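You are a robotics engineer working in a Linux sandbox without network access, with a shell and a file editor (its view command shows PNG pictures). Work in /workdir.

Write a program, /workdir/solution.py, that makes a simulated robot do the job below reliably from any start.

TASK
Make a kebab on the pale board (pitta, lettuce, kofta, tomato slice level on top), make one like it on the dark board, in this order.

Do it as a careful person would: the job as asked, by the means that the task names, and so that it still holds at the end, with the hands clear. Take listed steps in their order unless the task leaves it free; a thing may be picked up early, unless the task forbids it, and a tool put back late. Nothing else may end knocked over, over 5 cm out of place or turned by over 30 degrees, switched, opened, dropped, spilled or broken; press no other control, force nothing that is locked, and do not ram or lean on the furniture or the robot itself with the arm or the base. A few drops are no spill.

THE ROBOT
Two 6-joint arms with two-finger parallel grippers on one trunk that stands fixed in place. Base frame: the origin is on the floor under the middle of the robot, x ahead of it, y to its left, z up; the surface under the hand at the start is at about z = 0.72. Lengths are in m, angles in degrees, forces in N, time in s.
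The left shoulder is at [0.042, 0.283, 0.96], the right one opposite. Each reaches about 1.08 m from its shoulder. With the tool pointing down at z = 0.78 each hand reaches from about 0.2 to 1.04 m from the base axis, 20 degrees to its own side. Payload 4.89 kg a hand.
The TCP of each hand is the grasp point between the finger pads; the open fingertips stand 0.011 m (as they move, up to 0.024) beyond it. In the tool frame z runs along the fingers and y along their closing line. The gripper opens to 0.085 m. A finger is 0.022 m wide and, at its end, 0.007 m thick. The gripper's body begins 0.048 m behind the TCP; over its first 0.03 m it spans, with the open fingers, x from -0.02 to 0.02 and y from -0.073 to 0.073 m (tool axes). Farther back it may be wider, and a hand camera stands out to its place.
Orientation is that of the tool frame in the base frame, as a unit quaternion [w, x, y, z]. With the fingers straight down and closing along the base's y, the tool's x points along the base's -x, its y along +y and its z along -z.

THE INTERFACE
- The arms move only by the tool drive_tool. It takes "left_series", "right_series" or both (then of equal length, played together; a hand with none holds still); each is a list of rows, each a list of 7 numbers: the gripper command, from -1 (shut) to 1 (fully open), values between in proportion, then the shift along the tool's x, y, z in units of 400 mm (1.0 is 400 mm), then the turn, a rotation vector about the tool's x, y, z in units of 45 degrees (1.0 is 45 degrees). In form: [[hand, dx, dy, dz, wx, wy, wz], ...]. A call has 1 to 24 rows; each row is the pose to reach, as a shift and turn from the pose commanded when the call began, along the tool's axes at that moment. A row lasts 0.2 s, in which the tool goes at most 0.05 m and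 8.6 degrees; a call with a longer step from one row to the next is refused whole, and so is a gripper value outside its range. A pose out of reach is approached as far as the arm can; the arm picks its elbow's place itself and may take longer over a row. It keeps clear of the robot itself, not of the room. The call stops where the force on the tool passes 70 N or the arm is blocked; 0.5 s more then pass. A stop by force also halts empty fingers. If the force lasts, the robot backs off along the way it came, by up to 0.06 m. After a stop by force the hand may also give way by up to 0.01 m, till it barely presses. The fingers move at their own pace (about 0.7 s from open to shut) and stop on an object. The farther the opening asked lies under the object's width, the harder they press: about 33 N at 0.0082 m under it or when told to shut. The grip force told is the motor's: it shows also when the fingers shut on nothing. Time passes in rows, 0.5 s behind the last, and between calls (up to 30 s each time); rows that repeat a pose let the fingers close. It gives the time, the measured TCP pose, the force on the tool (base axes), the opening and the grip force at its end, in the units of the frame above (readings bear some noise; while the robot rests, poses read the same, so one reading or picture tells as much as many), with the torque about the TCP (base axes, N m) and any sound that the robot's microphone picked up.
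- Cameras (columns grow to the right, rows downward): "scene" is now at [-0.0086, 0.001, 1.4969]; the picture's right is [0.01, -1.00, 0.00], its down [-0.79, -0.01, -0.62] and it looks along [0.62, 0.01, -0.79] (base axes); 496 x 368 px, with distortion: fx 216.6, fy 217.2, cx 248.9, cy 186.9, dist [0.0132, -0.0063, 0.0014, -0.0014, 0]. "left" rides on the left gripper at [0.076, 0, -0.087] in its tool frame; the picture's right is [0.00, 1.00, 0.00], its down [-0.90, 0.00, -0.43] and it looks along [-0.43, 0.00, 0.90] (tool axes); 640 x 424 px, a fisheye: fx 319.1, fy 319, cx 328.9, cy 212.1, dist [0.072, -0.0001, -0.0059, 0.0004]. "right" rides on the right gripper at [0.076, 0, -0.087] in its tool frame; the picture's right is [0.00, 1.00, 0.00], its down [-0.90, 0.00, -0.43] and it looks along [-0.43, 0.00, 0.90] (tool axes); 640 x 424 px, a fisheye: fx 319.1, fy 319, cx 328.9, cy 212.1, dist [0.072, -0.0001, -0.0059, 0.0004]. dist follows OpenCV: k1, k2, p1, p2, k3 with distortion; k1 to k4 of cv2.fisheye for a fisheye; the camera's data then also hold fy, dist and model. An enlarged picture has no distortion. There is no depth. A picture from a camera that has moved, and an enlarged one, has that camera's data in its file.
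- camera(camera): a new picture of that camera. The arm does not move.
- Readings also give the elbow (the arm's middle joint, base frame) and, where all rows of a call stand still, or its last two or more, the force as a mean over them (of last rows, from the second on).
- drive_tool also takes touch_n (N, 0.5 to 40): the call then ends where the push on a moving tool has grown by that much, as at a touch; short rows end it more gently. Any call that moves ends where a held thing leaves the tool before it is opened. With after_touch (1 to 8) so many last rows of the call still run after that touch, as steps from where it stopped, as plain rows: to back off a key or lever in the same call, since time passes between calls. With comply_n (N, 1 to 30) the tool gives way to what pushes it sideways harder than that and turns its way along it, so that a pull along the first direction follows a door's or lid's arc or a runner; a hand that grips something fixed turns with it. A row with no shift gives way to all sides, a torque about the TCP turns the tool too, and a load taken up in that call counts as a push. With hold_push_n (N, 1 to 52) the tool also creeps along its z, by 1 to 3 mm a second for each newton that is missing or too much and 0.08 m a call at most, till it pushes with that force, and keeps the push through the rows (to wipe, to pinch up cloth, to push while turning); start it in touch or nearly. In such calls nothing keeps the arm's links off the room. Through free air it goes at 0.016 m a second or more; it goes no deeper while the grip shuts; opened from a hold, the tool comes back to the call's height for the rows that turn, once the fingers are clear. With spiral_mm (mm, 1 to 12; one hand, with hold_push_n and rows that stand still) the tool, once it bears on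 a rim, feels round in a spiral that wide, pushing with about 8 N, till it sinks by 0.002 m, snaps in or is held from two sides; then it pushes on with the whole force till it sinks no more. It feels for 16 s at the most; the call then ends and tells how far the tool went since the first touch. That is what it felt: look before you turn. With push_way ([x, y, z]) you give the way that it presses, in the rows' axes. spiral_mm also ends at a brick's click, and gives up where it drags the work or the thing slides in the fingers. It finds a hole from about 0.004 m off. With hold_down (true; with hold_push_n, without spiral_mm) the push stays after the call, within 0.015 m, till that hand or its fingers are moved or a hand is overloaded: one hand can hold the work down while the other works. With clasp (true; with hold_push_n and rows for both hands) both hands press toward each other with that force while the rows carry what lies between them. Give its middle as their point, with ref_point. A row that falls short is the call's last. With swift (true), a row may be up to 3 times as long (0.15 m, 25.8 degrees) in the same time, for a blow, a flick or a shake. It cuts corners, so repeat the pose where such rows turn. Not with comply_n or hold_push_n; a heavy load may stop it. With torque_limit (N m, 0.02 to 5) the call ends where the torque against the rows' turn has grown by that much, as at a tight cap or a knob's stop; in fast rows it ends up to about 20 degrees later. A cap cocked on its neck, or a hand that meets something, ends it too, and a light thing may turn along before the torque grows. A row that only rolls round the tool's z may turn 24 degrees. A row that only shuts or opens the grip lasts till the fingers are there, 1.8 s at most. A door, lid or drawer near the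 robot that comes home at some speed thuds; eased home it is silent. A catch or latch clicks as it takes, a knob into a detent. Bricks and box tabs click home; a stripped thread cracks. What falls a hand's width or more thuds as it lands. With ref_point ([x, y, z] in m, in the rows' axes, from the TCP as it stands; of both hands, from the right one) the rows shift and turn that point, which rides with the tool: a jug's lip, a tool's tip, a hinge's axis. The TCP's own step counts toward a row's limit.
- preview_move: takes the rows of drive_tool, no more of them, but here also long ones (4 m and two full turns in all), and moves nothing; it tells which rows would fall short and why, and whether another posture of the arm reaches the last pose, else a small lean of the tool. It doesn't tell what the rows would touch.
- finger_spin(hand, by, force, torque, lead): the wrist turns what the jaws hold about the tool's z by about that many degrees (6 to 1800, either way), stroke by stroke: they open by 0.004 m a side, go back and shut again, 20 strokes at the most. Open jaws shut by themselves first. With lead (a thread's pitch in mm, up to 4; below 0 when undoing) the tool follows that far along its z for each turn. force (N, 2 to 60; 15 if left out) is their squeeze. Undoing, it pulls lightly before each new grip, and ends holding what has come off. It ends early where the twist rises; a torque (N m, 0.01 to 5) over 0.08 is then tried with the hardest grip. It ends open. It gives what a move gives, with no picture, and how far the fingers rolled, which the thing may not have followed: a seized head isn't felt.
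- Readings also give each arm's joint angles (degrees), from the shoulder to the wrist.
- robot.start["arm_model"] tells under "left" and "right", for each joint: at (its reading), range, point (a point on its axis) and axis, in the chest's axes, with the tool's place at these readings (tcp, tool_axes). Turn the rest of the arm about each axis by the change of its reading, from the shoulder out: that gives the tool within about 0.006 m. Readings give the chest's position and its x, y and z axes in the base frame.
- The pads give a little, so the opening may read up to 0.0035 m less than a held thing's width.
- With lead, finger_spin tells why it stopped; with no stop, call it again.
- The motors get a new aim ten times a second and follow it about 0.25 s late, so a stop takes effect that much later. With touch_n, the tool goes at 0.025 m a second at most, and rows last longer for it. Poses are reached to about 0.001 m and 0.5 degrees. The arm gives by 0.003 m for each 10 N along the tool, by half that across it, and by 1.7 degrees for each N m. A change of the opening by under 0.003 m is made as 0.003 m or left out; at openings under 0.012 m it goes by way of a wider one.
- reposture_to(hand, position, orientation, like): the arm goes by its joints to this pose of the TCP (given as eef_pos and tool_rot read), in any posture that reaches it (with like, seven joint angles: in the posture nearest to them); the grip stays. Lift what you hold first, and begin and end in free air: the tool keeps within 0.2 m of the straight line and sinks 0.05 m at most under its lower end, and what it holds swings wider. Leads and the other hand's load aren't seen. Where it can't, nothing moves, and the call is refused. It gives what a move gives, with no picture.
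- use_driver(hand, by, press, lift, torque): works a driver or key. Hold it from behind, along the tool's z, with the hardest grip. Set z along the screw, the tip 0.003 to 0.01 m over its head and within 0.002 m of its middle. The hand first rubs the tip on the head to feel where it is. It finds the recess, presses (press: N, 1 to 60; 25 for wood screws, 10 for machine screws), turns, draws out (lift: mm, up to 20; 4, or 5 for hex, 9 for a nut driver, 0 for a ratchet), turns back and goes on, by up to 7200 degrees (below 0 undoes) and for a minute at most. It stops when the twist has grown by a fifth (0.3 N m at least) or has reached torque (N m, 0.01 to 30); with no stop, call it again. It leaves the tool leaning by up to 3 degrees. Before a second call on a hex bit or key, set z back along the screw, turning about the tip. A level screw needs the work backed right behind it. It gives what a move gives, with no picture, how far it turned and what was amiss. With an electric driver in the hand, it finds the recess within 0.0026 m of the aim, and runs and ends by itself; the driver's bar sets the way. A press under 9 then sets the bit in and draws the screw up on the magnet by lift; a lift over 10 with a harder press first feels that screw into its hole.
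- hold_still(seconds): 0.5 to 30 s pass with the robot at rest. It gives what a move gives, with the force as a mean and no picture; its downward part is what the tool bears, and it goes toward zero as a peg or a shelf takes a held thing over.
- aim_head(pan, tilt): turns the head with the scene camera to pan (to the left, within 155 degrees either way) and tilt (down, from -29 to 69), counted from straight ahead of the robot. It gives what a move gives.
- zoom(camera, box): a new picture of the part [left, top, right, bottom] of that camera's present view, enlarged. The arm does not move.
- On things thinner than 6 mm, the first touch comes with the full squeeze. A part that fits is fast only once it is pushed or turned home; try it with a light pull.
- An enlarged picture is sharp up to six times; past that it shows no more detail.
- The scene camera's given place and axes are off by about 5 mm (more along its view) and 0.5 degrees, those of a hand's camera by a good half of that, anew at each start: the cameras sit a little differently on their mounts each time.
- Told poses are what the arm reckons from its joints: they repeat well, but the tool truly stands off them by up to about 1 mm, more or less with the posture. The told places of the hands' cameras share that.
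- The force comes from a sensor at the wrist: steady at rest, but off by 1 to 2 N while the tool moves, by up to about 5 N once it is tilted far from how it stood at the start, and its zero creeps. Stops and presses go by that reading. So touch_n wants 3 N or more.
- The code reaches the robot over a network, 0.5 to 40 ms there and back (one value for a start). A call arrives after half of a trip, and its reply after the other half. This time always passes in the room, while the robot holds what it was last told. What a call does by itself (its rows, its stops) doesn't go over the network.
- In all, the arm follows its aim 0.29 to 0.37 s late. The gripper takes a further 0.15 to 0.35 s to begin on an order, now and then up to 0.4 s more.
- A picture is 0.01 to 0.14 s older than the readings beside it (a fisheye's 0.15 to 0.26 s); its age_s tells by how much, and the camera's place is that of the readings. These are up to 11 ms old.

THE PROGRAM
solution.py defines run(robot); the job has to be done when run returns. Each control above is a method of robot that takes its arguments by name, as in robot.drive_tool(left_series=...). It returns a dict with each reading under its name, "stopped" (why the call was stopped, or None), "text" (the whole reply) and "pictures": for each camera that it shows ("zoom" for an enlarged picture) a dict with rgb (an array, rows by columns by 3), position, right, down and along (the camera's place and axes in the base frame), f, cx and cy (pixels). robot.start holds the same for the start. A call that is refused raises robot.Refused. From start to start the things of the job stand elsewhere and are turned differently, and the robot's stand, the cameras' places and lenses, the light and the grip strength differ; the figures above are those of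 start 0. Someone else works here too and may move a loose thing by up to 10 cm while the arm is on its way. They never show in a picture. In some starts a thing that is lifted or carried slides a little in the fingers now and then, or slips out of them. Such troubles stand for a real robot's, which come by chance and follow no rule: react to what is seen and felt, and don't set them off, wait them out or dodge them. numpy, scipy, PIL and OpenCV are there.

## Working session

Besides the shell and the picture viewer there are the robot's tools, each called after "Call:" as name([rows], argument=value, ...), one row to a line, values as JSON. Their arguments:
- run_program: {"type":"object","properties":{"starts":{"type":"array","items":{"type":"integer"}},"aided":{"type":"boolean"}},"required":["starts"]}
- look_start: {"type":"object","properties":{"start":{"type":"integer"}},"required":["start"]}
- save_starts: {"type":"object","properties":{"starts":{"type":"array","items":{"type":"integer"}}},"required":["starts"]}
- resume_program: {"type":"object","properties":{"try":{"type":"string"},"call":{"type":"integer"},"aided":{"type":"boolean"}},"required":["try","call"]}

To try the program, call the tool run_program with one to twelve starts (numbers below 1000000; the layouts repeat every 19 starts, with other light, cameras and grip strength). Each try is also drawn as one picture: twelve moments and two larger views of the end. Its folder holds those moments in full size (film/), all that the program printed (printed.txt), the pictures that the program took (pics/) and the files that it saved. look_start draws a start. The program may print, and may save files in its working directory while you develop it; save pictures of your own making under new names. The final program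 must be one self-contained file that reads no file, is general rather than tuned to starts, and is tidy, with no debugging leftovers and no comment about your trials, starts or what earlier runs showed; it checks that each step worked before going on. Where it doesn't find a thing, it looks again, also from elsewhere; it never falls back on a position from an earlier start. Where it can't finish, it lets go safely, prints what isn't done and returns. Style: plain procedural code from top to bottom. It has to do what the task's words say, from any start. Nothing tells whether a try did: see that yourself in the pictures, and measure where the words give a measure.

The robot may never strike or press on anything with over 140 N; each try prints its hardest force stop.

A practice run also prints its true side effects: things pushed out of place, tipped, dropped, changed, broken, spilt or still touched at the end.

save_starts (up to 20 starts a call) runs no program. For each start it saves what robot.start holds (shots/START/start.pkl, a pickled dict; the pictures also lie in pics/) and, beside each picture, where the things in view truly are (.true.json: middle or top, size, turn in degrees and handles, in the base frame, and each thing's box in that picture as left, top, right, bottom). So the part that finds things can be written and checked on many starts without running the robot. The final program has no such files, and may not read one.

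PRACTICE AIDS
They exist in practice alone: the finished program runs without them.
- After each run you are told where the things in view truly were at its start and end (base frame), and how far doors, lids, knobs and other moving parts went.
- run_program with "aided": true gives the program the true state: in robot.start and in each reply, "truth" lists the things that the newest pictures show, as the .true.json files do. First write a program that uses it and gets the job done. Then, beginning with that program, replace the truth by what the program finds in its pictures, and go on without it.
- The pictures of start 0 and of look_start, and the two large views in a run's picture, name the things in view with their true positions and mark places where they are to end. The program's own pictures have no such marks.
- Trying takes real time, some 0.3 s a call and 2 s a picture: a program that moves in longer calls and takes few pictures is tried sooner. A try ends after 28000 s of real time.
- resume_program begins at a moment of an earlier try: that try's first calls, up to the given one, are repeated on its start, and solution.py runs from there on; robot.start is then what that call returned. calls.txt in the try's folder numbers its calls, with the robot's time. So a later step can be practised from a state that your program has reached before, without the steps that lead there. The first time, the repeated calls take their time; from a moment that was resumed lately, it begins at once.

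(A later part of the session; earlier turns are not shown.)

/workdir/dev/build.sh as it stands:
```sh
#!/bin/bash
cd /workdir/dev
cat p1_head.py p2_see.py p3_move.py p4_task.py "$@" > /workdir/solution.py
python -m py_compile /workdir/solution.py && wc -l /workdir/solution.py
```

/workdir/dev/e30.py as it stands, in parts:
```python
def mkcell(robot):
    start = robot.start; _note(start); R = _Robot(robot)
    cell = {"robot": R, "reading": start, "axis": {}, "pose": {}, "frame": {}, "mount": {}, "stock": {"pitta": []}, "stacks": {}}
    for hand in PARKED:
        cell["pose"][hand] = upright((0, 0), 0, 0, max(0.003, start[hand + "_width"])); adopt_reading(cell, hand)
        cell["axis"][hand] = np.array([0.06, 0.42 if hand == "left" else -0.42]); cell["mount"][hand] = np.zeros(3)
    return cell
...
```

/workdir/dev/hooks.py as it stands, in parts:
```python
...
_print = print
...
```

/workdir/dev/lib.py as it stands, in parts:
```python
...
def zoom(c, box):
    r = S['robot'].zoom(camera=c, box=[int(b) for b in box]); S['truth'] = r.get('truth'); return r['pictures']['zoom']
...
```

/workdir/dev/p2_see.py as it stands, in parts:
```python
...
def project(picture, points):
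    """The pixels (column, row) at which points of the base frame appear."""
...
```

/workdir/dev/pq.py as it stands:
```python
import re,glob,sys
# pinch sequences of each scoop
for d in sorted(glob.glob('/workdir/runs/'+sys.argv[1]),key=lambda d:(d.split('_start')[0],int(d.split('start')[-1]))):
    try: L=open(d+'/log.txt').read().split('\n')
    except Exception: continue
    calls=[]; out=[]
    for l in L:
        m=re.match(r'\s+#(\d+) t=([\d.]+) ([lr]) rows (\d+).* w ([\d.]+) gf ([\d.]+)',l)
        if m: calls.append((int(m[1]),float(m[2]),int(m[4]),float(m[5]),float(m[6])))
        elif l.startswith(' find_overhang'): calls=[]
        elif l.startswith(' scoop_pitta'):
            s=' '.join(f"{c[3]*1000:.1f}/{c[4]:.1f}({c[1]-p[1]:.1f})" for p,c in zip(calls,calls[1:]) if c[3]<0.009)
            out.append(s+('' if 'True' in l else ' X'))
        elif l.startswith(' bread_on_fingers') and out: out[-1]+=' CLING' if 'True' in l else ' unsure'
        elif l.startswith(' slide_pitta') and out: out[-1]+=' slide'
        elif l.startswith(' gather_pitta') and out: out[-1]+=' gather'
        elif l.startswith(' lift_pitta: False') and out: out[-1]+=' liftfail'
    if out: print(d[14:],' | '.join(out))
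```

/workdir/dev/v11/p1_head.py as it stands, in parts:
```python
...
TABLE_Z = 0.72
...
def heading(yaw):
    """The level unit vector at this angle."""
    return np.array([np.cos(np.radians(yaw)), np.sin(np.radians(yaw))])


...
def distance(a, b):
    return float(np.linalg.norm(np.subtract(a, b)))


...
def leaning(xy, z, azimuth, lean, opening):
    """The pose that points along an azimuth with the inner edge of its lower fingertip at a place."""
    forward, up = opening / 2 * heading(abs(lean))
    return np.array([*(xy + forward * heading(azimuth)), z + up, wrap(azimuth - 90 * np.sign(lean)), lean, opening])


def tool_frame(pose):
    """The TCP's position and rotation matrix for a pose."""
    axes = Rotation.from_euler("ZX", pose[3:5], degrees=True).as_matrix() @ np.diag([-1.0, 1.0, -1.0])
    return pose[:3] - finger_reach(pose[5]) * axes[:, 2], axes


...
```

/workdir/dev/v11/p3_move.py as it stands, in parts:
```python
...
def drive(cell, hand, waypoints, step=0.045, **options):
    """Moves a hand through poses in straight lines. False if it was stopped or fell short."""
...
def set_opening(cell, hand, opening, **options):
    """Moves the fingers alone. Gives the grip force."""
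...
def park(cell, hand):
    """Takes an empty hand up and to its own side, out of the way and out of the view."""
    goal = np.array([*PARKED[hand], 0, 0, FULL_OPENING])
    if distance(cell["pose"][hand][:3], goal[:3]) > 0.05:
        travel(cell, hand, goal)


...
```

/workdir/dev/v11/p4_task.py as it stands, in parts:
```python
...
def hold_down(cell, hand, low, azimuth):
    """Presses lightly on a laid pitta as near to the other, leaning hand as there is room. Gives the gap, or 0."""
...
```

```bash
cd /workdir/dev; for b in 053 063 064 065 066 067 076 085 088 100 101 102; do echo "== $b $(grep -h 'LIGHT_PINCHES, \|^PINCH\|^LIGHT_PINCHES' ../runs/${b}_*/solution.py | sort | uniq | tr '\n' ' ')"; python pq.py "${b}_*"; done
```

```text
== 053 
053_start20 0.3/34.3(1.6) | 1.9/10.2(1.3)
053_start26 0.8/23.6(1.6) | 0.8/24.5(1.8)
053_start27 2.9/2.4(5.7) unsure slide | 2.4/1.9(5.6) 1.1/14.9(1.6)
053_start36 0.6/18.9(1.7) unsure | 1.9/10.5(1.2)
053_start40 2.0/2.8(5.6) | 1.3/17.8(1.5)
053_start42 1.7/5.3(5.7) |  X |  X | 1.1/6.1(5.7)
053_start43 0.8/26.7(1.7) | 1.9/5.2(5.6)
053_start49 2.3/1.7(5.7) 1.3/15.0(1.2) | 2.3/2.8(5.6)
053_start50 1.1/16.7(2.0) | 2.1/3.7(1.0)
053_start51 1.6/5.4(5.7) | 2.0/6.5(5.7)
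053_start52 1.8/7.3(1.3) | 1.8/9.6(1.4)
053_start56 1.5/5.5(5.7) | 1.5/6.4(5.7)
== 063 
063_start20 2.9/0.8(5.6) 2.6/3.7(1.3) | 3.2/1.4(5.6) 2.6/3.6(5.7)
063_start26 3.5/1.2(1.2) 2.5/2.0(5.6) 0.5/24.2(1.1) | 4.0/1.2(5.6) 3.2/2.6(1.3)
063_start36 3.8/0.5(5.7) 3.2/0.9(5.7) 0.6/19.2(1.5) | 4.5/0.9(5.7) 3.2/0.9(5.7) 1.6/12.1(1.3)
063_start40 4.1/0.1(1.3) 2.4/0.5(5.7) 2.4/0.7(1.1) 1.3/3.6(5.7) | 4.3/0.8(5.7) 3.6/2.0(5.6) 3.6/1.9(5.7) 2.4/5.2(1.2)
063_start43 3.6/0.6(1.2) 2.4/2.5(5.6) | 3.6/1.0(5.6) 2.9/2.5(5.6) liftfail | 3.2/0.9(5.7) 2.4/1.8(1.2) 2.4/1.8(5.6) 1.6/7.4(1.2)
063_start49 4.3/0.1(5.7) 3.6/1.1(5.6) 3.6/0.4(5.7) 2.0/3.5(5.6) | 1.3/12.1(1.4)
063_start50 4.4/0.5(1.7) 3.2/1.3(5.7) 3.2/0.6(5.6) 2.1/3.8(1.0) | 4.0/0.9(5.6) 3.2/0.9(5.6) 3.2/1.2(1.3) 2.1/4.3(5.7)
063_start52 2.8/0.9(5.6) 2.1/3.2(1.0) | 0.7/22.8(1.6)
== 064 
064_start26 3.5/0.0(5.6) 2.5/1.8(5.6) 0.8/24.5(1.5) | 3.5/0.9(5.7) 2.7/2.4(5.6)
064_start40 4.1/0.9(5.7) 3.2/1.5(5.7) 3.2/1.6(1.0) 2.0/4.7(5.7) | 4.3/0.8(5.7) 3.6/1.2(6.6) 3.6/2.0(5.7) 2.0/4.9(5.7)
064_start49 4.3/1.1(5.6) 3.6/0.9(5.6) 3.6/0.6(5.6) 2.0/3.3(1.2)
064_start52 3.2/1.2(1.2) 2.1/3.7(5.6) | 0.7/34.2(1.2)
== 065 
065_start26 4.0/1.3(1.2) 2.7/2.1(5.7) 0.8/24.2(1.2) | 3.2/1.8(5.7) 2.7/2.2(1.3) gather liftfail gather liftfail gather
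065_start40 4.1/0.8(5.7) 3.2/1.6(1.1) 3.2/1.4(5.7) 1.5/4.6(5.7) | 4.8/1.7(1.3) 3.6/2.0(5.7) 3.6/2.2(5.7) gather unsure gather liftfail gather unsure gather gather unsure gather unsure
065_start49 4.3/1.2(1.0) 3.6/0.9(5.7) 3.6/0.7(1.2) 2.0/3.4(1.2) | 4.0/1.0(5.6) 3.6/0.9(5.7) 3.6/1.0(5.6) 2.3/3.8(5.7)
065_start52 2.8/1.4(5.7) 2.1/3.0(5.6) | 3.2/1.1(5.6) 2.4/3.5(1.6)
== 066 
066_start57 4.0/0.7(5.7) 2.8/2.1(5.7) 0.3/22.4(1.5) | 3.7/1.3(5.7) 3.1/2.2(5.7) 0.9/22.5(1.5)
066_start58 4.3/0.7(5.6) 3.2/1.0(5.7) 3.2/1.0(5.6) 1.9/3.6(5.6) | 4.3/1.0(5.6) 3.6/1.1(5.6) 3.6/1.6(1.0) 2.4/3.9(5.6)
066_start59 3.5/1.4(5.7) 2.3/3.8(5.8) | 2.9/1.0(5.8) 2.0/2.8(1.1) 0.3/34.5(1.5)
066_start60 3.6/1.5(5.7) 2.6/3.8(1.4) | 8.9/27.6(1.3) liftfail gather liftfail gather CLING unsure
066_start61 3.5/0.7(5.6) 2.4/1.8(5.6) 0.9/27.2(1.2) CLING unsure gather unsure gather CLING CLING CLING gather liftfail gather gather gather CLING unsure
066_start62 3.6/1.0(5.7) 2.6/1.6(5.6) 2.6/1.5(1.0) 1.7/6.1(1.5) | 4.0/0.6(5.7) 2.6/1.7(5.6) 2.6/1.5(5.7) 2.0/6.2(1.3)
066_start63 3.3/1.3(5.7) 2.4/2.8(5.7) 2.4/2.4(5.7) 1.5/9.2(1.0) | 3.6/1.2(5.7) 2.4/2.9(5.7) 2.4/2.5(5.6) 1.5/9.2(1.3)
066_start64 4.5/0.3(5.6) 3.5/1.2(5.7) 3.5/0.7(5.7) 1.9/3.6(5.6) | 4.5/0.6(5.7) 3.5/1.0(5.7) 3.5/1.2(1.3) 2.4/3.7(5.6)
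066_start65 3.5/1.1(5.7) 2.7/3.2(1.3) | 3.5/1.0(5.7) 2.3/2.1(5.7) 2.3/2.2(5.7) 1.6/8.5(1.2)
066_start66 4.4/0.9(1.1) 3.2/1.0(5.6) 0.7/17.5(1.5) | 1.2/18.3(1.3) liftfail | 1.2/17.1(1.5)
066_start67 3.6/0.8(1.1) 2.4/3.0(5.7) | 3.6/1.2(5.7) 2.0/2.3(5.7) 0.4/27.9(1.2)
066_start68 3.2/0.5(5.6) 2.4/2.4(5.7) 0.8/32.0(1.0) | 3.2/1.2(5.7) 2.9/3.7(1.0)
== 067 
067_start59 2.9/1.1(5.8) 2.0/2.7(5.7) 0.3/33.4(1.3) | 3.2/1.5(5.7) 2.3/3.3(5.7)
067_start60 3.6/1.6(5.6) 2.6/4.1(1.3) | 5.0/0.1(1.1) 5.3/0.1(1.3) 2.6/0.0(1.3) 3.6/0.0(1.2) 0.0/32.1(1.3) unsure | 0.3/31.5(1.5)
067_start61 3.5/1.0(5.6) 2.9/2.5(1.2) 0.9/27.7(1.2) | 3.3/0.3(5.6) 1.5/1.4(5.6) 0.4/26.7(1.7)
067_start69 3.6/1.5(5.6) 2.4/2.1(5.7) 0.8/25.4(1.6) CLING unsure gather liftfail gather unsure gather unsure gather unsure
067_start70 3.2/1.1(5.7) 2.3/3.4(5.7) | 2.9/0.8(5.6) 2.0/3.1(5.7)
067_start71 2.8/1.9(5.7) 2.0/3.6(5.7) | 2.8/3.0(1.3)
067_start72 3.6/1.1(5.7) 2.4/1.9(5.7) 2.4/1.5(5.7) 1.6/6.8(1.3) | 4.0/1.0(5.7) 2.9/2.2(5.6) 2.9/2.7(5.6) 1.9/7.0(1.2)
067_start73 4.0/0.7(5.6) 3.2/1.4(5.6) 3.2/0.8(5.6) 2.1/4.7(1.4) | 4.0/0.5(5.6) 3.2/1.0(5.7) 3.2/1.9(5.6) 2.3/5.4(1.2)
067_start74 4.3/0.1(5.7) 3.6/0.7(5.6) 3.6/1.1(1.3) 2.2/3.9(1.2) | 4.0/1.5(1.2) 4.0/1.7(5.7) 4.0/1.3(5.6) 2.5/3.3(5.7)
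067_start75 3.5/0.7(5.6) 2.9/1.4(1.0) 2.6/1.5(5.6) 1.6/6.0(1.0) | 0.6/21.8(1.0)
067_start79 3.7/1.3(5.6) 2.8/2.7(5.6) 2.8/2.7(5.6) 1.6/8.3(1.2) | 3.7/1.0(1.0) 2.1/1.6(5.6) 2.1/1.8(5.6) 1.2/7.6(1.2)
067_start80 3.7/0.6(5.7) 3.0/1.6(5.7) 1.1/23.8(1.3) |  X | 0.4/22.8(1.5)
== 076 PINCHES, STICKING_FORCE = (0.00285, 0.0029, 0.0044, 0.0028), 13 
076_start60 0.7/33.5(1.7) 0.7/33.1(1.1) 2.0/2.7(5.7) 0.7/33.3(1.7) 0.7/33.1(1.7) | 0.3/32.7(1.5) 0.3/32.9(1.5) 1.7/2.3(1.3) 0.3/33.2(1.7) 0.3/32.7(1.7)
076_start61 0.9/27.0(1.6) 0.9/27.3(1.7) 2.4/2.0(5.6) 0.9/27.1(1.0) 0.9/27.8(1.7) |  X | 0.4/27.0(1.6) 0.9/6.9(5.6)
076_start66 0.7/17.4(1.5) 0.7/17.7(1.7) 2.8/0.8(5.6) 0.7/17.8(1.3) 0.7/16.9(2.1) | 1.2/18.3(1.7) 1.2/17.5(1.5) 3.2/0.8(5.7) 1.2/18.1(1.5) 1.2/17.8(1.7)
076_start69 0.8/25.5(1.7) 1.6/7.3(5.6) | 0.8/26.0(1.7) 1.9/7.5(1.2)
076_start76 2.0/4.1(5.6) | 1.7/5.5(5.7)
076_start77 2.0/2.5(5.6) 2.0/4.5(5.6) | 2.4/2.7(5.6) 2.4/4.0(1.2)
076_start78 0.9/19.7(1.5) 0.9/19.6(1.6) 2.7/1.1(5.7) 0.9/19.9(1.7) 0.9/19.2(1.6) | 0.9/19.8(1.5) 0.9/19.7(1.8) 3.2/1.4(5.7) 0.9/19.5(1.7) 0.9/20.0(1.6)
076_start81 0.8/18.0(1.7) 0.8/17.5(1.0) 3.2/1.4(5.7) 1.1/17.7(1.6) 1.1/17.6(1.1) | 1.1/17.9(1.6) 1.1/17.5(1.7) 3.2/0.7(5.6) 1.1/17.9(1.6) 1.1/17.7(1.2)
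076_start82 0.4/33.3(1.6) 1.1/9.8(1.2) | 0.9/33.6(1.6) 1.1/10.4(1.2)
076_start83 0.3/32.5(1.6) 0.0/31.2(1.6) 1.9/2.9(5.6) 0.3/31.6(1.5) 0.3/31.9(1.3) | 0.9/32.7(1.6) 0.9/32.2(1.6) 1.9/2.9(5.6) 0.9/31.7(1.6) 0.9/32.4(1.6)
076_start84 0.8/19.1(1.6) 1.6/4.6(5.7) | 2.0/4.1(5.6)
076_start85 0.8/21.4(1.6) 0.8/20.8(1.6) 2.5/0.9(5.7) 0.8/21.5(1.7) 0.8/21.1(1.6) | 0.8/21.3(1.4) 0.8/21.4(1.0) 2.9/1.7(5.7) 0.8/21.5(1.6) 0.8/21.7(1.2)
== 085 PINCHES, STICKING_FORCE = (0.0052, 0.0044, 0.00298, 0.00296), 13 
085_start60 3.6/1.6(1.1) 2.3/3.6(5.7) | 3.3/1.3(1.3) 1.7/2.8(5.7) 1.3/9.8(5.7)
085_start61 3.5/0.9(5.6) 2.9/1.9(5.6) 1.5/8.0(5.6) | 4.0/0.2(5.7) 2.0/1.4(5.6) 0.4/27.3(1.4) 0.4/27.1(1.3) 0.4/26.7(1.6)
085_start82 3.3/1.6(5.6) 2.0/2.9(5.6) 1.1/10.3(1.2) | 2.9/1.7(5.6) 2.4/3.2(5.6)
085_start83 3.1/0.9(5.6) 2.5/3.1(1.0) | 2.8/2.1(5.6) 2.5/3.5(1.2)
085_start85 4.0/0.5(5.7) 2.9/1.3(5.6) 0.8/21.5(1.2) 0.8/22.0(1.0) 0.8/21.0(1.7) | 4.0/1.3(5.7) 3.2/2.5(1.2) 1.1/21.5(1.4) 1.1/21.8(1.0) 1.1/22.0(1.7)
085_start86 4.1/0.6(5.7) 2.9/1.7(5.6) 1.7/6.5(5.7) | 1.2/20.3(1.3) 2.9/1.8(5.7) 1.7/6.3(5.7)
085_start87 3.6/0.7(5.7) 2.3/2.3(1.0) 1.6/7.9(1.3) | 3.6/1.2(5.7) 2.3/2.4(5.7) 1.6/7.8(1.2)
085_start88 3.6/0.5(5.6) 2.4/1.4(5.6) 0.4/24.0(1.7) 0.8/23.8(1.0) 0.8/24.4(1.6) | 4.0/1.2(5.7) 2.7/2.5(5.6) 0.8/24.6(1.2) 0.8/24.5(1.4) 0.8/24.7(1.6)
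085_start89 4.1/1.0(1.0) 3.2/0.8(1.1) 1.1/18.9(1.3) 0.8/17.9(1.3) 0.8/18.3(1.7) | 4.1/0.7(1.1) 2.7/0.8(1.1) 0.8/18.1(1.7) 0.8/18.1(1.7) 0.8/17.9(1.7) slide
085_start90 4.6/0.7(1.2) 3.2/1.2(5.6) 2.1/3.4(5.6) | 4.6/0.3(5.7) 3.2/1.3(5.6) 2.1/4.1(5.7)
085_start91 2.7/1.3(5.6) 2.0/4.4(5.6) | 2.7/1.6(5.6) 2.0/3.9(5.6)
085_start92 4.3/0.8(1.4) 3.1/1.1(5.7) 1.2/15.8(1.9) 1.2/15.9(1.7) 1.2/15.7(1.5) | 0.7/14.2(1.5) 3.1/0.6(5.7) 0.7/15.8(1.8) 1.2/15.8(1.5) 1.2/15.4(1.1)
== 088         gripped = (squeeze(cell, hand, LIGHT_PINCHES, 0.014, PITTA_FORCE, STICKING_FORCE) LIGHT_PINCHES, FIRM_PINCHES, STICKING_FORCE = (0.0052, 0.0044), (0.00298, 0.0022), 13 
088_start85 3.6/0.8(5.6) 2.9/1.7(5.6) 0.8/20.9(1.7) unsure gather | 4.0/0.7(5.7) 3.2/2.4(5.6) 0.8/21.9(1.2)
088_start88 4.0/0.7(1.2) 2.7/1.8(5.7) 0.4/23.8(1.6) unsure gather unsure | 4.0/1.3(1.2) 2.7/1.5(1.3) 0.8/24.4(1.6)
088_start89 4.1/0.6(5.7) 3.2/1.3(1.1) 1.1/19.0(1.3) | 4.1/0.8(1.3) 2.7/1.2(5.7) 0.8/18.0(1.7)
088_start93 3.6/1.6(5.7) 2.4/3.3(5.7) | 2.4/2.1(1.3) 2.4/2.7(1.2) 1.2/10.9(2.2)
088_start94 4.0/0.7(5.7) 2.7/2.1(5.7) 2.1/6.9(1.2) | 4.0/0.5(5.7) 2.7/1.1(5.7) 1.7/6.0(1.2)
088_start95 4.4/0.3(5.7) 3.6/1.5(1.0) 2.0/5.0(1.2) | 1.2/15.0(1.4) 3.2/1.3(5.7) 2.0/3.9(5.6)
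088_start96 3.2/1.3(5.6) 2.3/2.8(1.0) 1.7/9.4(1.2) unsure gather slide | 2.7/2.7(1.3) 2.3/3.5(5.6)
088_start97 4.1/0.8(5.6) 2.9/1.5(5.7) 2.0/6.0(1.2) | 3.5/1.3(5.6) 2.9/1.8(5.6) 1.7/6.2(5.6)
088_start98 4.1/1.5(1.3) 2.7/1.6(5.7) 1.7/7.1(5.6) | 2.4/1.2(5.7) 2.0/1.4(5.6) 1.4/6.0(1.0)
088_start99 2.8/0.7(5.6) 2.0/2.4(5.7) 1.2/9.7(1.3) |  X | 2.8/0.4(1.1) 2.0/3.2(5.7)
088_start100 4.1/0.9(5.6) 3.2/1.4(5.7) 1.2/19.8(1.3) | 4.4/0.9(1.2) 3.2/1.5(5.7) 1.2/19.4(1.7)
088_start101 2.8/1.3(5.7) 1.9/3.6(5.7) | 3.1/2.0(5.7) 2.5/4.5(5.6)
== 100         gripped = (squeeze(cell, hand, LIGHT_PINCHES, 0.014, PITTA_FORCE, STICKING_FORCE) LIGHT_PINCHES, FIRM_PINCHES, STICKING_FORCE = (0.0052, 0.0044), (0.00298, 0.0022), 13 
100_start114 3.6/0.9(5.7) 2.8/1.5(5.6) 1.7/5.9(5.6) | 3.9/1.3(5.7) 2.8/1.9(5.7) 2.0/5.6(1.3)
100_start115 4.0/0.9(1.1) 3.3/1.5(1.1) 1.5/4.7(5.7) | 1.1/18.8(1.5) 3.3/1.8(1.3) 2.0/5.0(5.7)
100_start117 3.7/1.3(5.6) 2.3/2.0(5.6) 1.6/9.0(1.0) | 3.2/0.3(1.3) 2.1/2.0(5.7) 1.2/7.3(5.7)
100_start119 3.1/1.1(5.7) 2.3/2.3(1.1) 1.6/8.7(1.7) | 3.6/1.4(5.7) 2.9/2.8(5.7) 1.6/8.5(1.3)
100_start120 3.2/1.4(5.7) 2.4/3.4(5.7) | 3.6/1.7(1.3) 2.4/3.3(5.6)
100_start121 4.4/0.2(5.7) 3.6/1.0(1.1) 1.2/15.1(1.5) | 4.4/1.0(1.0) 3.6/1.3(5.7) 1.2/15.1(1.7)
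100_start123 4.0/1.0(1.1) 2.7/2.1(5.7) 0.8/25.1(1.3) | 3.6/1.2(5.8) 2.7/2.5(5.7) 0.8/24.5(1.5)
100_start124 3.6/0.8(5.6) 2.4/2.1(5.7) 0.8/25.4(1.5) | 4.3/2.1(1.2) 3.2/2.3(5.7) 0.8/25.7(1.5)
== 101         gripped = (squeeze(cell, hand, LIGHT_PINCHES, 0.014, PITTA_FORCE, STICKING_FORCE) LIGHT_PINCHES, FIRM_PINCHES, STICKING_FORCE = (0.0052, 0.0044), (0.00298, 0.0022), 13 
101_start114 3.9/0.7(5.7) 2.8/1.6(5.7) 1.7/5.9(5.6) unsure gather gather gather gather unsure gather gather gather unsure gather unsure gather unsure gather unsure gather
101_start115 4.0/0.8(1.3) 2.9/1.1(5.7) 1.5/4.7(5.8) unsure gather gather gather gather unsure gather gather unsure gather CLING CLING CLING gather unsure gather gather gather
101_start116 4.1/1.2(1.3) 2.7/1.3(5.7) 0.8/22.7(1.7) unsure gather unsure gather unsure gather liftfail gather unsure gather unsure gather unsure gather CLING CLING CLING
101_start117 3.7/1.0(5.6) 2.3/2.2(5.6) 1.6/9.0(1.0) unsure gather unsure gather
101_start119 3.6/0.6(1.3) 2.3/2.5(5.8) 1.6/8.1(1.7) unsure gather | 3.6/1.0(5.7) 2.3/2.6(5.7) 1.6/8.5(1.2)
101_start120 3.6/1.5(1.3) 2.4/3.1(5.7) unsure gather unsure gather unsure gather unsure gather CLING CLING unsure gather liftfail gather gather gather unsure gather unsure gather liftfail gather unsure
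== 102         gripped = (squeeze(cell, hand, LIGHT_PINCHES, 0.014, PITTA_FORCE, STICKING_FORCE) LIGHT_PINCHES = (0.0044,); PITTA_FORCE = 0.3; STICKING_FORCE = 99 LIGHT_PINCHES, FIRM_PINCHES, STICKING_FORCE = (0.0052, 0.0044), (0.00298, 0.0022), 13 
102_start114 0.8/22.4(1.5) | 0.8/22.7(1.6)
102_start115 0.9/19.1(1.5) | 0.9/19.0(1.5)
102_start116 0.8/22.7(1.5) | 1.6/12.5(1.3)
102_start119 0.5/27.9(1.5) | 0.8/28.5(1.5)
102_start121 1.2/14.4(1.5) | 3.6/0.5(5.7)
102_start122 0.8/20.5(1.5) | 2.8/2.0(5.7)
102_start123 0.8/24.6(1.5) | 2.7/1.5(5.7)
102_start124 0.8/25.6(1.5) | 2.8/2.4(5.7)
```

```bash
cd /workdir/dev; ls e*.py | tr '\n' ' '; echo; for b in 053 063 064 065 066 067; do echo "$b $(grep -h -n 'PINCH\|0.0052\|0.0044' ../runs/${b}_*/solution.py | sort | uniq | head -4 | tr '\n' ' ')"; done; grep -l "set_opening\|_series" e*.py | tr '\n' ' '; for f in e3[0-9].py e4[0-2].py; do echo "--- $f"; head -c 700 $f; done
```

```text
e1.py e10.py e11.py e12.py e13.py e14.py e15.py e16.py e17.py e18.py e19.py e2.py e20.py e21.py e22.py e23.py e24.py e25.py e26.py e27.py e28.py e29.py e3.py e30.py e31.py e32.py e33.py e34.py e35.py e36.py e37.py e38.py e39.py e4.py e40.py e41.py e42.py e43.py e5.py e6.py e7.py e8.py e9.py ed.py 
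053 
063 727:        if squeeze(cell, hand, (0.0052, 0.0045, 0.0038, 0.003, 0.0015), 0.014): 
064 746:        if squeeze(cell, hand, (0.0052, 0.0045, 0.0038, 0.003, 0.0015), 0.014): 
065 760:        if squeeze(cell, hand, (0.0052, 0.0045, 0.0038, 0.003, 0.0015), 0.014): 
066 760:        if squeeze(cell, hand, (0.0052, 0.0045, 0.0038, 0.003, 0.0015), 0.014, PITTA_FORCE): 
067 769:        gripped = squeeze(cell, hand, (0.0052, 0.0045, 0.0038, 0.003, 0.0015), 0.014, PITTA_FORCE) 
e10.py e11.py e12.py e13.py e14.py e15.py e16.py e17.py e18.py e19.py e20.py e21.py e22.py e23.py e24.py e29.py e30.py e31.py e35.py e38.py e39.py e41.py e42.py e43.py e9.py --- e30.py

def mkcell(robot):
    start = robot.start; _note(start); R = _Robot(robot)
    cell = {"robot": R, "reading": start, "axis": {}, "pose": {}, "frame": {}, "mount": {}, "stock": {"pitta": []}, "stacks": {}}
    for hand in PARKED:
        cell["pose"][hand] = upright((0, 0), 0, 0, max(0.003, start[hand + "_width"])); adopt_reading(cell, hand)
        cell["axis"][hand] = np.array([0.06, 0.42 if hand == "left" else -0.42]); cell["mount"][hand] = np.zeros(3)
    return cell
def pit(cell, hand, xy):
    T = cell["robot"].camera(camera=hand)["truth"]; T = T["things"] if isinstance(T, dict) else T
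    t = min([t for t in T if t["name"] == "warm pitta"], key=lambda t: distance(t["centre"][:2], xy)--- e31.py

def mkcell(robot):
    start = robot.start; _note(start); R = _Robot(robot)
    cell = {"robot": R, "reading": start, "axis": {}, "pose": {}, "frame": {}, "mount": {}, "stock": {"pitta": []}, "stacks": {}}
    for hand in PARKED:
        cell["pose"][hand] = upright((0, 0), 0, 0, max(0.003, start[hand + "_width"])); adopt_reading(cell, hand)
        cell["axis"][hand] = np.array([0.06, 0.42 if hand == "left" else -0.42]); cell["mount"][hand] = np.zeros(3)
    return cell
def pit(cell, hand, xy):
    T = cell["robot"].camera(camera=hand)["truth"]; T = T["things"] if isinstance(T, dict) else T
    t = min([t for t in T if t["name"] == "warm pitta"], key=lambda t: distance(t["centre"][:2], xy)--- e32.py

def mkcell(robot):
    start = robot.start; _note(start); R = _Robot(robot)
    cell = {"robot": R, "reading": start, "axis": {}, "pose": {}, "frame": {}, "mount": {}, "stock": {"pitta": []}, "stacks": {}}
    for hand in PARKED:
        cell["pose"][hand] = upright((0, 0), 0, 0, max(0.003, start[hand + "_width"])); adopt_reading(cell, hand)
        cell["axis"][hand] = np.array([0.06, 0.42 if hand == "left" else -0.42]); cell["mount"][hand] = np.zeros(3)
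    return cell
def pit(cell, hand, xy):
    T = cell["robot"].camera(camera=hand)["truth"]; T = T["things"] if isinstance(T, dict) else T
    t = min([t for t in T if t["name"] == "warm pitta"], key=lambda t: distance(t["centre"][:2], xy)--- e33.py

def mkcell(robot):
    start = robot.start; _note(start); R = _Robot(robot)
    cell = {"robot": R, "reading": start, "axis": {}, "pose": {}, "frame": {}, "mount": {}, "stock": {"pitta": []}, "stacks": {}}
    for hand in PARKED:
        cell["pose"][hand] = upright((0, 0), 0, 0, max(0.003, start[hand + "_width"])); adopt_reading(cell, hand)
        cell["axis"][hand] = np.array([0.06, 0.42 if hand == "left" else -0.42]); cell["mount"][hand] = np.zeros(3)
    return cell
def pit(cell, hand, xy):
    T = cell["robot"].camera(camera=hand)["truth"]; T = T["things"] if isinstance(T, dict) else T
    t = min([t for t in T if t["name"] == "warm pitta"], key=lambda t: distance(t["centre"][:2], xy)--- e34.py

def mkcell(robot):
    start = robot.start; _note(start); R = _Robot(robot)
    cell = {"robot": R, "reading": start, "axis": {}, "pose": {}, "frame": {}, "mount": {}, "stock": {"pitta": []}, "stacks": {}}
    for hand in PARKED:
        cell["pose"][hand] = upright((0, 0), 0, 0, max(0.003, start[hand + "_width"])); adopt_reading(cell, hand)
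        cell["axis"][hand] = np.array([0.06, 0.42 if hand == "left" else -0.42]); cell["mount"][hand] = np.zeros(3)
    return cell
def pit(cell, hand, xy):
    T = cell["robot"].camera(camera=hand)["truth"]; T = T["things"] if isinstance(T, dict) else T
    t = min([t for t in T if t["name"] == "warm pitta"], key=lambda t: distance(t["centre"][:2], xy)--- e35.py

def mkcell(robot):
    start = robot.start; _note(start); R = _Robot(robot)
    cell = {"robot": R, "reading": start, "axis": {}, "pose": {}, "frame": {}, "mount": {}, "stock": {"pitta": []}, "stacks": {}}
    for hand in PARKED:
        cell["pose"][hand] = upright((0, 0), 0, 0, max(0.003, start[hand + "_width"])); adopt_reading(cell, hand)
        cell["axis"][hand] = np.array([0.06, 0.42 if hand == "left" else -0.42]); cell["mount"][hand] = np.zeros(3)
    return cell
def pit(cell, hand, xy):
    T = cell["robot"].camera(camera=hand)["truth"]; T = T["things"] if isinstance(T, dict) else T
    t = min([t for t in T if t["name"] == "warm pitta"], key=lambda t: distance(t["centre"][:2], xy)--- e36.py
def make_kebabs(cell):
    survey(cell)
    for board in BOARDS:
        if not add_layer(cell, cell["stacks"][board]): return board
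--- e37.py
# real disturbances made with the robot's own hand, without telling the program
import copy as _copy
def _free(cell, xy, d, r=0.075):
    T = robot0.start["truth"]; T = T["things"] if isinstance(T, dict) else T
    best = max(range(0, 360, 15), key=lambda a: min(distance(xy + d * heading(a), t["centre"][:2]) - (0.08 if "tray" in t["name"] else 0) for t in T if distance(t["centre"][:2], xy) > 0.03))
    return d * heading(best)
def _shift_filling(cell, thing, d):
    hand = "right"; park(cell, "left"); keep = {k: list(v) for k, v in cell["stacks"].items()}; stock = list(cell["stock"][thing["kind"]])
    for s in cell["stacks"].values():
        if s[-1] is thing: s.pop()
    cell["stock"][thi--- e38.py
def run(robot):
    def go(*ws, hand="left"):
        r = robot.drive_tool(**{hand + "_series": [[2 * w / 0.085 - 1, 0, 0, 0, 0, 0, 0] for w in ws]})
        dt = r["t"] - go.t; go.t = r["t"]
        return f"{r[hand + '_width'] * 1000:.1f}/{r[hand + '_grip_force']:.0f}{'s' if dt > 4 else ''}", r
    go.t = robot.start["t"]; out = []
    for w in (0.0052, *np.arange(0.0046, 0.0023, -0.00015)):
        s, r = go(w); out.append(f"{w*1000:.2f}>{s}"); go(0.014)
    print(" ".join(out)); out = []
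    for ws in ((0.0044, 0.0036), (0.0044, 0.0029), (0.0044, 0.002), (0.0044, 0.0012)):
        out.append(" then ".join(f"{w*1000:.1f}>" + go(w)[0] for w in ws)); go(0.014)
    print(" | ".join(out)); ou--- e39.py
def strand(view, pose):
    position, axes = tool_frame(pose)
    across, down = np.meshgrid(np.linspace(-0.02, 0.02, 81), np.linspace(0.006, 0.035, 30))
    bread = sample(view, view["evidence"]["pitta"], pose[:3] + across[..., None] * axes[:, 1] + down[..., None] * axes[:, 2])
    return np.mean(bread.max(axis=1) > 0), np.mean(bread > 0)
def run(robot):
    cell = mkcell(robot); h = "left"
    low = cell["pose"][h]; azimuth = low[3] + 90 * np.sign(low[4]); xy = low[:2]
    drive(cell, h, [leaning(low[:2], low[2], azimuth, low[4], 0.022)])
    low = cell["pose"][h]; z = tool_frame(low)[1][:, 2]
    def at(pull): return low - (*(pull * z), 0, 0, 0)
    def snap(): set_opening(cell, h, 0); se--- e40.py
def run(robot):
    cell = mkcell(robot); h = "left"
    if robot.start["t"] < 123 and robot.start["left_eef_pos"][0] < 0.8:
        board = {"kind": "dark board", "xy": np.array([0.517, -0.03]), "yaw": 169.0, "z": 0.72, "fit": 1}
        grip = {"slant": 0, "radius": 0.0875, "depth": 0.018, "turn": 90.0, "lean": -60}; cell["pose"][h][5] = 0.0022
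    else:
        board = {"kind": "dark board", "xy": np.array([0.473, -0.025]), "yaw": 8.0, "z": 0.72, "fit": 1}
        grip = {"slant": 24, "radius": 0.081, "depth": 0.018, "turn": 90.0, "lean": -44}; cell["pose"][h][5] = 0.00296
    cell["pose"]["right"][5] = 0.085
    stack = cell["stacks"]["dark board"] = [board]
    p = cell["pose"][h]
    d--- e41.py
def run(robot):
    def go(*ws, hand="left"):
        r = robot.drive_tool(**{hand + "_series": [[2 * w / 0.085 - 1, 0, 0, 0, 0, 0, 0] for w in ws]})
        dt = r["t"] - go.t; go.t = r["t"]
        return f"{r[hand + '_width'] * 1000:.1f}/{r[hand + '_grip_force']:.0f}{'s' if dt > 4 else ''}", r
    go.t = robot.start["t"]
    for w in (0.0036, 0.003, 0.0024):
        out = []
        for free in (0.0125, 0.013, 0.0135, 0.014, 0.0145, 0.015, 0.016, 0.018, 0.021):
            go(free); out.append(f"{free*1000:.1f}>" + go(w)[0])
        _print(w, " ".join(out))
--- e42.py
def run(robot):
    cell = mkcell(robot); h = "left"
    low = cell["pose"][h]; azimuth = low[3] + 90 * np.sign(low[4]); xy = low[:2]
    drive(cell, h, [leaning(low[:2], low[2], azimuth, low[4], 0.022)])
    low = cell["pose"][h]; x, y, z = tool_frame(low)[1].T
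    def at(pull): return low - (*(pull * z), 0, 0, 0)
    def say(tag):
        look(cell, h)
        T = [t for t in _D["now"] if t["name"] == "warm pitta"]; t = min(T, key=lambda t: distance(t["centre"][:2], xy))
        _print(tag, t["top_z"], end=" | "); return t["top_z"] < 0.775
    for pull in PULLS:
        drive(cell, h, [at(pull)], step=0.01)
        if say(pull): return
        set_opening(cell, h, 0); set_opening(cell, h, 
```

```bash
cd /workdir/dev; cat e38.py e42.py; for d in ../runs/0[6-9]*; do if grep -q "def go(\*ws" $d/solution.py 2>/dev/null; then echo "== $d"; cat $d/printed.txt; grep -v "^  #" $d/log.txt | head -12; fi; done
```

```text
def run(robot):
    def go(*ws, hand="left"):
        r = robot.drive_tool(**{hand + "_series": [[2 * w / 0.085 - 1, 0, 0, 0, 0, 0, 0] for w in ws]})
        dt = r["t"] - go.t; go.t = r["t"]
        return f"{r[hand + '_width'] * 1000:.1f}/{r[hand + '_grip_force']:.0f}{'s' if dt > 4 else ''}", r
    go.t = robot.start["t"]; out = []
    for w in (0.0052, *np.arange(0.0046, 0.0023, -0.00015)):
        s, r = go(w); out.append(f"{w*1000:.2f}>{s}"); go(0.014)
    print(" ".join(out)); out = []
    for ws in ((0.0044, 0.0036), (0.0044, 0.0029), (0.0044, 0.002), (0.0044, 0.0012)):
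        out.append(" then ".join(f"{w*1000:.1f}>" + go(w)[0] for w in ws)); go(0.014)
    print(" | ".join(out)); out = []
    for w in (0.0036, 0.0029, 0.002):
        out.append(f"ramp {w*1000:.1f}>" + go(*np.linspace(0.0105, w, 4), w, w, w)[0]); go(0.014)
    print(" | ".join(out))
def run(robot):
    cell = mkcell(robot); h = "left"
    low = cell["pose"][h]; azimuth = low[3] + 90 * np.sign(low[4]); xy = low[:2]
    drive(cell, h, [leaning(low[:2], low[2], azimuth, low[4], 0.022)])
    low = cell["pose"][h]; x, y, z = tool_frame(low)[1].T
    def at(pull): return low - (*(pull * z), 0, 0, 0)
    def say(tag):
        look(cell, h)
        T = [t for t in _D["now"] if t["name"] == "warm pitta"]; t = min(T, key=lambda t: distance(t["centre"][:2], xy))
        _print(tag, t["top_z"], end=" | "); return t["top_z"] < 0.775
    for pull in PULLS:
        drive(cell, h, [at(pull)], step=0.01)
        if say(pull): return
        set_opening(cell, h, 0); set_opening(cell, h, 0.022)
        if say("snap"): return
== ../runs/068_start69
left 5.6>4.0/1.3(1.2) 5.4>6.0/0.1(1.2) 5.2>0.8/24.8(1.5) 5.0>0.8/25.2(1.2) 4.8>2.4/1.8(5.6) 4.6>2.4/2.4(5.7) 4.4>2.4/2.3(5.6) 4.2>2.4/1.1(5.6) 4.0>2.4/2.2(5.6) 3.8>0.8/24.9(1.6) 3.6>0.8/25.2(1.4) 3.4>0.8/25.3(1.2) 3.2>0.8/25.6(1.4) 3.0>1.6/6.7(5.7) 2.8>1.6/7.4(5.6) 2.6>0.8/25.5(1.0) 2.4>0.8/25.7(2.1) 2.2>0.8/25.8(1.7) 2.0>0.8/24.9(1.0) 1.8>0.8/25.9(1.7) 1.6>0.8/25.3(1.2) 1.4>0.8/25.6(1.2) 1.2>0.8/25.6(1.3) 1.0>0.8/25.0(1.6)
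right 5.6>4.8/0.0(1.2) 5.4>5.6/0.0(1.3) 5.2>5.6/0.0(1.2) 5.0>5.3/0.1(1.2) 4.8>4.0/0.0(1.3) 4.6>4.3/0.1(1.2) 4.4>4.3/0.0(1.0) 4.2>5.3/0.0(1.3) 4.0>4.3/0.1(1.2) 3.8>4.3/0.0(1.2) 3.6>3.2/0.1(1.3) 3.4>2.4/0.1(1.2) 3.2>3.2/0.0(1.2) 3.0>2.4/0.0(1.6) 2.8>3.2/0.1(1.2) 2.6>2.4/0.0(1.3) 2.4>2.9/0.0(1.4) 2.2>1.2/0.0(1.2) 2.0>2.9/0.1(1.3) 1.8>1.2/0.0(1.2) 1.6>0.0/23.2(1.2) 1.4>0.0/26.1(1.3) 1.2>0.0/25.3(1.2) 1.0>0.0/26.4(1.2)
t: 176.3
left_eef_pos: [0.5986, 0.3484, 0.7639]
left_tool_rot: [-0.082, 0.143, 0.853, -0.495]
left_force: [0.3, 1.7, 3.4]
left_mean force: [0.4, 1.93, 3.44]
left_moment: [0.16, -0.19, 0.11]
left_width: 0.0008
left_grip_force: 25.6
left_joint angles: [-24.3, 44.0, 0.0, 97.1, 90.9, 50.8, -62.3]
left_elbow: [0.332, 0.5351, 1.266]
== ../runs/069_start72
left 5.6>4.0/0.5(1.2) 5.4>0.8/22.6(1.4) 5.2>6.0/0.1(1.2) 5.0>2.9/1.2(1.2) 4.8>2.4/0.8(5.6) 4.6>2.4/0.7(5.7) 4.4>2.4/1.0(5.7) 4.2>2.4/1.1(5.7) 4.0>2.4/1.0(5.6) 3.8>2.4/1.9(5.6) 3.6>0.4/22.9(1.2) 3.4>0.8/23.4(1.5) 3.2>0.8/22.4(1.5) 3.0>1.6/6.4(5.6) 2.8>1.6/6.5(5.6) 2.6>1.6/6.5(5.6) 2.4>0.8/23.6(1.6) 2.2>0.8/23.6(1.4) 2.0>0.8/23.5(1.6) 1.8>0.8/23.6(1.6) 1.6>1.6/14.1(5.7) 1.4>1.2/8.6(5.7) 1.2>2.4/1.7(5.7) 1.0>0.4/22.5(1.2)
right 5.6>4.8/0.0(1.2) 5.4>5.3/0.0(1.0) 5.2>4.8/0.1(1.0) 5.0>5.3/0.0(1.2) 4.8>4.8/0.1(1.2) 4.6>3.6/0.2(1.3) 4.4>3.6/0.0(1.3) 4.2>5.3/0.0(1.3) 4.0>4.3/0.1(1.3) 3.8>4.3/0.1(1.4) 3.6>3.2/0.0(1.2) 3.4>2.4/0.0(1.0) 3.2>3.2/0.1(1.2) 3.0>2.4/0.1(1.2) 2.8>3.2/0.1(1.3) 2.6>2.4/0.1(1.3) 2.4>2.9/0.1(1.3) 2.2>1.6/0.1(1.3) 2.0>1.2/0.0(1.3) 1.8>2.4/0.1(1.5) 1.6>0.0/22.3(1.5) 1.4>0.0/23.7(1.2) 1.2>0.0/23.6(1.2) 1.0>0.0/24.4(1.2)
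t: 193.3
left_eef_pos: [0.6058, 0.4198, 0.7641]
left_tool_rot: [0.044, -0.075, 0.863, -0.497]
left_force: [1.6, 3.9, -1.8]
left_mean force: [1.63, 4.1, -1.84]
left_moment: [-0.52, 0.07, -0.3]
left_width: 0.0004
left_grip_force: 23.2
left_joint angles: [-36.2, 38.9, 0.0, 112.8, 114.4, 39.0, -44.5]
left_elbow: [0.2789, 0.572, 1.2909]
== ../runs/070_start69
(0.014,) 13.9/0 4.4>0.8/26 2.9>1.6/8s 5.2>6.0/0 2.9>1.6/6 4.8>2.4/2s 4.0>2.4/3 3.6>0.8/26 3.2>0.8/26 3.1>0.8/26 3.0>1.6/7s 2.8>1.6/6s 2.7>1.6/7s 2.6>0.8/26 2.2>0.8/25
(0.028, 0.014) 13.9/0 4.4>2.4/2 2.9>1.6/7 5.2>6.0/0 2.9>1.6/7s 4.8>2.4/2 4.0>2.4/1s 3.6>0.8/26 3.2>0.8/26 3.1>0.8/26 3.0>1.2/7s 2.8>1.6/7s 2.7>1.6/8s 2.6>0.8/25 2.2>0.8/25
(0.0125,) 12.7/0 4.4>2.4/1s 2.9>1.2/7s 5.2>6.0/0 2.9>1.6/6s 4.8>2.4/1s 4.0>2.4/1s 3.6>0.8/26 3.2>0.8/25 3.1>0.8/25 3.0>1.6/7 2.8>1.6/7s 2.7>1.6/7 2.6>0.8/25 2.2>0.8/26
(0.018,) 18.0/0 4.4>2.4/2s 2.9>1.6/7s 5.2>6.0/0 2.9>1.6/6s 4.8>2.4/2s 4.0>2.4/2s 3.6>0.8/25 3.2>0.8/25 3.1>0.8/26 3.0>1.6/7s 2.8>1.6/7s 2.7>1.6/7s 2.6>0.8/26 2.2>0.8/25
== ../runs/077_start60
5.20>3.3/1s 4.60>2.3/3s 4.45>2.3/4 4.30>2.3/4s 4.15>2.3/4 4.00>0.7/33 3.85>0.7/33 3.70>0.7/34 3.55>0.7/32 3.40>0.7/34 3.25>0.7/34 3.10>0.7/34 2.95>1.7/10 2.80>0.7/33 2.65>0.7/33 2.50>0.7/33 2.35>0.7/33
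4.4>2.0/3s then 3.6>0.7/34 | 4.4>2.0/3s then 2.9>0.7/34 | 4.4>2.0/3 then 2.0>0.7/34 | 4.4>2.0/3s then 1.2>2.0/3s
ramp 3.6>0.7/33 | ramp 2.9>0.7/33 | ramp 2.0>0.7/33s
== ../runs/078_start81
5.20>4.1/0s 4.60>3.2/1s 4.45>3.2/1s 4.30>3.2/2s 4.15>3.2/1 4.00>1.1/17 3.85>1.1/18 3.70>1.1/18 3.55>1.1/18 3.40>1.1/18 3.25>1.1/18 3.10>1.1/18 2.95>1.9/4s 2.80>1.1/17 2.65>1.1/18 2.50>1.1/18 2.35>1.1/17
4.4>2.7/1s then 3.6>1.1/18 | 4.4>3.2/2s then 2.9>1.1/18 | 4.4>2.7/1s then 2.0>0.8/18 | 4.4>2.7/1s then 1.2>2.7/1s
ramp 3.6>1.1/18 | ramp 2.9>1.1/18 | ramp 2.0>1.1/18
== ../runs/086_start85
0.0036 12.5>0.8/22 13.0>0.8/22 13.5>0.8/21 14.0>0.8/21 14.5>0.8/21 15.0>0.8/21 16.0>0.8/21 18.0>0.8/22 21.0>0.8/22
0.003 12.5>0.8/22 13.0>0.8/22 13.5>0.8/21 14.0>0.8/21 14.5>0.8/22 15.0>0.8/21 16.0>0.8/22 18.0>0.8/21 21.0>0.8/22
0.0024 12.5>0.8/21 13.0>0.8/21 13.5>0.8/22 14.0>0.8/21 14.5>0.8/22 15.0>0.8/21 16.0>0.8/22 18.0>0.8/22 21.0>0.8/21
== ../runs/087_start89
0.0036 12.5>1.1/19 13.0>0.8/18 13.5>0.8/19 14.0>0.8/18 14.5>0.8/19 15.0>0.8/19 16.0>0.8/19 18.0>0.8/18 21.0>0.8/18
0.003 12.5>0.8/19 13.0>0.8/18 13.5>0.8/19 14.0>0.8/18 14.5>0.8/19 15.0>0.8/19 16.0>0.8/19 18.0>0.8/19 21.0>0.8/19
0.0024 12.5>0.8/18 13.0>0.8/19 13.5>0.8/18 14.0>0.8/19 14.5>0.8/18 15.0>0.8/19 16.0>1.1/19 18.0>0.8/19 21.0>0.8/18
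```

```bash
cd /workdir/dev; head -12 e30.py > mk.py; cat mk.py; cat > e44.py <<'E'
def truth_pitta(r, xy):
    T = r["truth"]; T = T["things"] if isinstance(T, dict) else T
    T = [t for t in T if t["name"] == "warm pitta"]
    return min(T, key=lambda t: distance(t["centre"][:2], xy)) if T else None
def snap(cell, tag, xy):
    R = cell["robot"]
    if "box" not in cell:
        whole = R.camera(camera="scene")["pictures"]["scene"]
        c = project(whole, [(*xy, TABLE_Z + 0.04)])[0]
        cell["box"] = [int(c[0] - 56), int(c[1] - 42), int(c[0] + 56), int(c[1] + 42)]
    r = R.zoom(camera="scene", box=cell["box"]); t = truth_pitta(r, xy); q = cell["reading"]
    R.camera(camera="right")
    _print(tag, t and (t["centre"], t["top_z"]), "LF", q["left_force"], "RF", q["right_force"], "w", q["left_width"], q["left_grip_force"])
def run(robot):
    cell = mkcell(robot); hand = "left"
    low = cell["pose"][hand]; azimuth = low[3] + 90 * np.sign(low[4]); xy = low[:2] + 0.065 * heading(azimuth)
    _print("low", low, azimuth)
    snap(cell, "laid", xy)
    gap = hold_down(cell, "right", low, azimuth)
    snap(cell, f"held {gap} {cell['pose']['right']}", xy)
    drive(cell, hand, [leaning(low[:2], low[2], azimuth, low[4], 0.022)])
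    snap(cell, "open", xy)
    low = cell["pose"][hand]
    for pull in max(gap + 0.025, 0.05) + np.linspace(0, min(1.5 * gap, 0.07), 5):
        drive(cell, hand, [low - (*(pull * tool_frame(low)[1][:, 2]), 0, 0, 0)], step=0.01)
        snap(cell, f"pull {pull:.3f}", xy)
        set_opening(cell, hand, 0)
        set_opening(cell, hand, low[5])
        snap(cell, "snapped", xy)
    park(cell, "right")
    snap(cell, "parked", xy)
E
./build.sh hooks.py mk.py e44.py
```

```text
def mkcell(robot):
    start = robot.start; _note(start); R = _Robot(robot)
    cell = {"robot": R, "reading": start, "axis": {}, "pose": {}, "frame": {}, "mount": {}, "stock": {"pitta": []}, "stacks": {}}
    for hand in PARKED:
        cell["pose"][hand] = upright((0, 0), 0, 0, max(0.003, start[hand + "_width"])); adopt_reading(cell, hand)
        cell["axis"][hand] = np.array([0.06, 0.42 if hand == "left" else -0.42]); cell["mount"][hand] = np.zeros(3)
    return cell
def pit(cell, hand, xy):
    T = cell["robot"].camera(camera=hand)["truth"]; T = T["things"] if isinstance(T, dict) else T
    t = min([t for t in T if t["name"] == "warm pitta"], key=lambda t: distance(t["centre"][:2], xy), default=None)
    return t and (t["centre"], t["top_z"])
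1255 /workdir/solution.py
```

Call:
resume_program(try="104_start141", call=29, aided=true)

```text
start 141: the program ran to its end; ended at 87 s after 52 calls; force stops 0; side effects: none; picture: runs/105_start141/film.png
truly, at the start (base frame, m): warm pitta middle [0.474, 0.328, 0.751]; warm pitta middle [0.748, 0.235, 0.751]; cos lettuce leaf middle [0.556, -0.409, 0.732], turned -85.0 degrees; cos lettuce leaf middle [0.654, -0.4, 0.732], turned -85.0 degrees; lamb kofta middle [0.403, -0.424, 0.734]; lamb kofta middle [0.475, -0.421, 0.733]; tomato slice middle [0.767, 0.066, 0.729]; tomato slice middle [0.732, -0.001, 0.729]; pale board middle [0.568, 0.085, 0.729], turned -95.0 degrees; dark board middle [0.452, -0.161, 0.729], turned 98.0 degrees; slatted trivet middle [0.748, 0.236, 0.734], turned -73.0 degrees; white fillings tray middle [0.533, -0.412, 0.726], turned -85.0 degrees; slatted trivet middle [0.473, 0.327, 0.734], turned -114.0 degrees; white tomato dish middle [0.749, 0.033, 0.724], turned -117.0 degrees
truly, at the end (base frame, m): warm pitta middle [0.564, 0.217, 0.732]; warm pitta middle [0.748, 0.235, 0.751]; cos lettuce leaf middle [0.556, -0.409, 0.732], turned -85.0 degrees; cos lettuce leaf middle [0.654, -0.4, 0.732], turned -85.0 degrees; lamb kofta middle [0.403, -0.424, 0.734]; lamb kofta middle [0.475, -0.421, 0.733]; tomato slice middle [0.767, 0.066, 0.729]; tomato slice middle [0.732, -0.001, 0.729]; pale board middle [0.568, 0.085, 0.729], turned -95.0 degrees; dark board middle [0.452, -0.161, 0.729], turned 98.0 degrees; slatted trivet middle [0.473, 0.326, 0.734], turned -114.0 degrees; slatted trivet middle [0.748, 0.236, 0.734], turned -73.0 degrees; white fillings tray middle [0.533, -0.412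, 0.726], turned -85.0 degrees; white tomato dish middle [0.749, 0.033, 0.724], turned -117.0 degrees
low [  0.5576   0.1654   0.7447   1.9573 -39.9861   0.003 ] -88.04269541547477
laid ([0.56, 0.1, 0.743], 0.757) LF [1.3, 0.9, 1.3] RF [-0.1, 0.3, -0.1] w 0.0022 4.8
held 0.057023599183541857 [ 0.5593  0.1086  0.7412 91.7828 -0.005   0.02  ] ([0.56, 0.1, 0.742], 0.757) LF [1.2, 1.0, 1.0] RF [-0.2, -0.2, 1.9] w 0.0014 4.1
open ([0.56, 0.1, 0.742], 0.759) LF [1.1, 1.6, 0.0] RF [0.0, 0.0, 3.5] w 0.022 0.0
pull 0.082 ([0.56, 0.106, 0.75], 0.806) LF [1.5, 0.7, -0.7] RF [0.0, 0.1, 3.6] w 0.022 0.1
snapped ([0.56, 0.106, 0.749], 0.806) LF [1.3, 0.5, -0.5] RF [-0.2, 0.4, 3.4] w 0.022 0.0
pull 0.100 ([0.56, 0.108, 0.752], 0.819) LF [1.3, 0.3, -1.0] RF [-0.1, 0.4, 3.6] w 0.022 0.2
snapped ([0.56, 0.108, 0.752], 0.819) LF [1.0, 0.5, -0.4] RF [-0.1, 0.3, 3.6] w 0.022 0.1
pull 0.117 ([0.56, 0.11, 0.754], 0.833) LF [1.0, 0.1, -0.8] RF [-0.4, 0.4, 3.5] w 0.022 0.0
snapped ([0.56, 0.11, 0.754], 0.833) LF [1.2, 0.3, -0.6] RF [-0.1, 0.4, 3.7] w 0.022 0.1
pull 0.135 ([0.56, 0.112, 0.757], 0.846) LF [1.5, 0.5, -1.1] RF [-0.3, 0.4, 3.7] w 0.022 0.1
snapped ([0.56, 0.112, 0.756], 0.846) LF [1.4, 0.2, -1.0] RF [-0.3, 0.7, 3.8] w 0.022 0.0
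pull 0.152 ([0.56, 0.114, 0.759], 0.86) LF [1.5, -0.1, -0.7] RF [-0.3, 0.6, 3.6] w 0.022 0.0
snapped ([0.56, 0.114, 0.759], 0.859) LF [1.0, -0.1, -0.8] RF [-0.3, 0.8, 3.8] w 0.022 0.0
parked ([0.564, 0.217, 0.732], 0.747) LF [1.6, 1.2, 0.3] RF [-0.3, 0.1, 0.2] w 0.022 0.0
```

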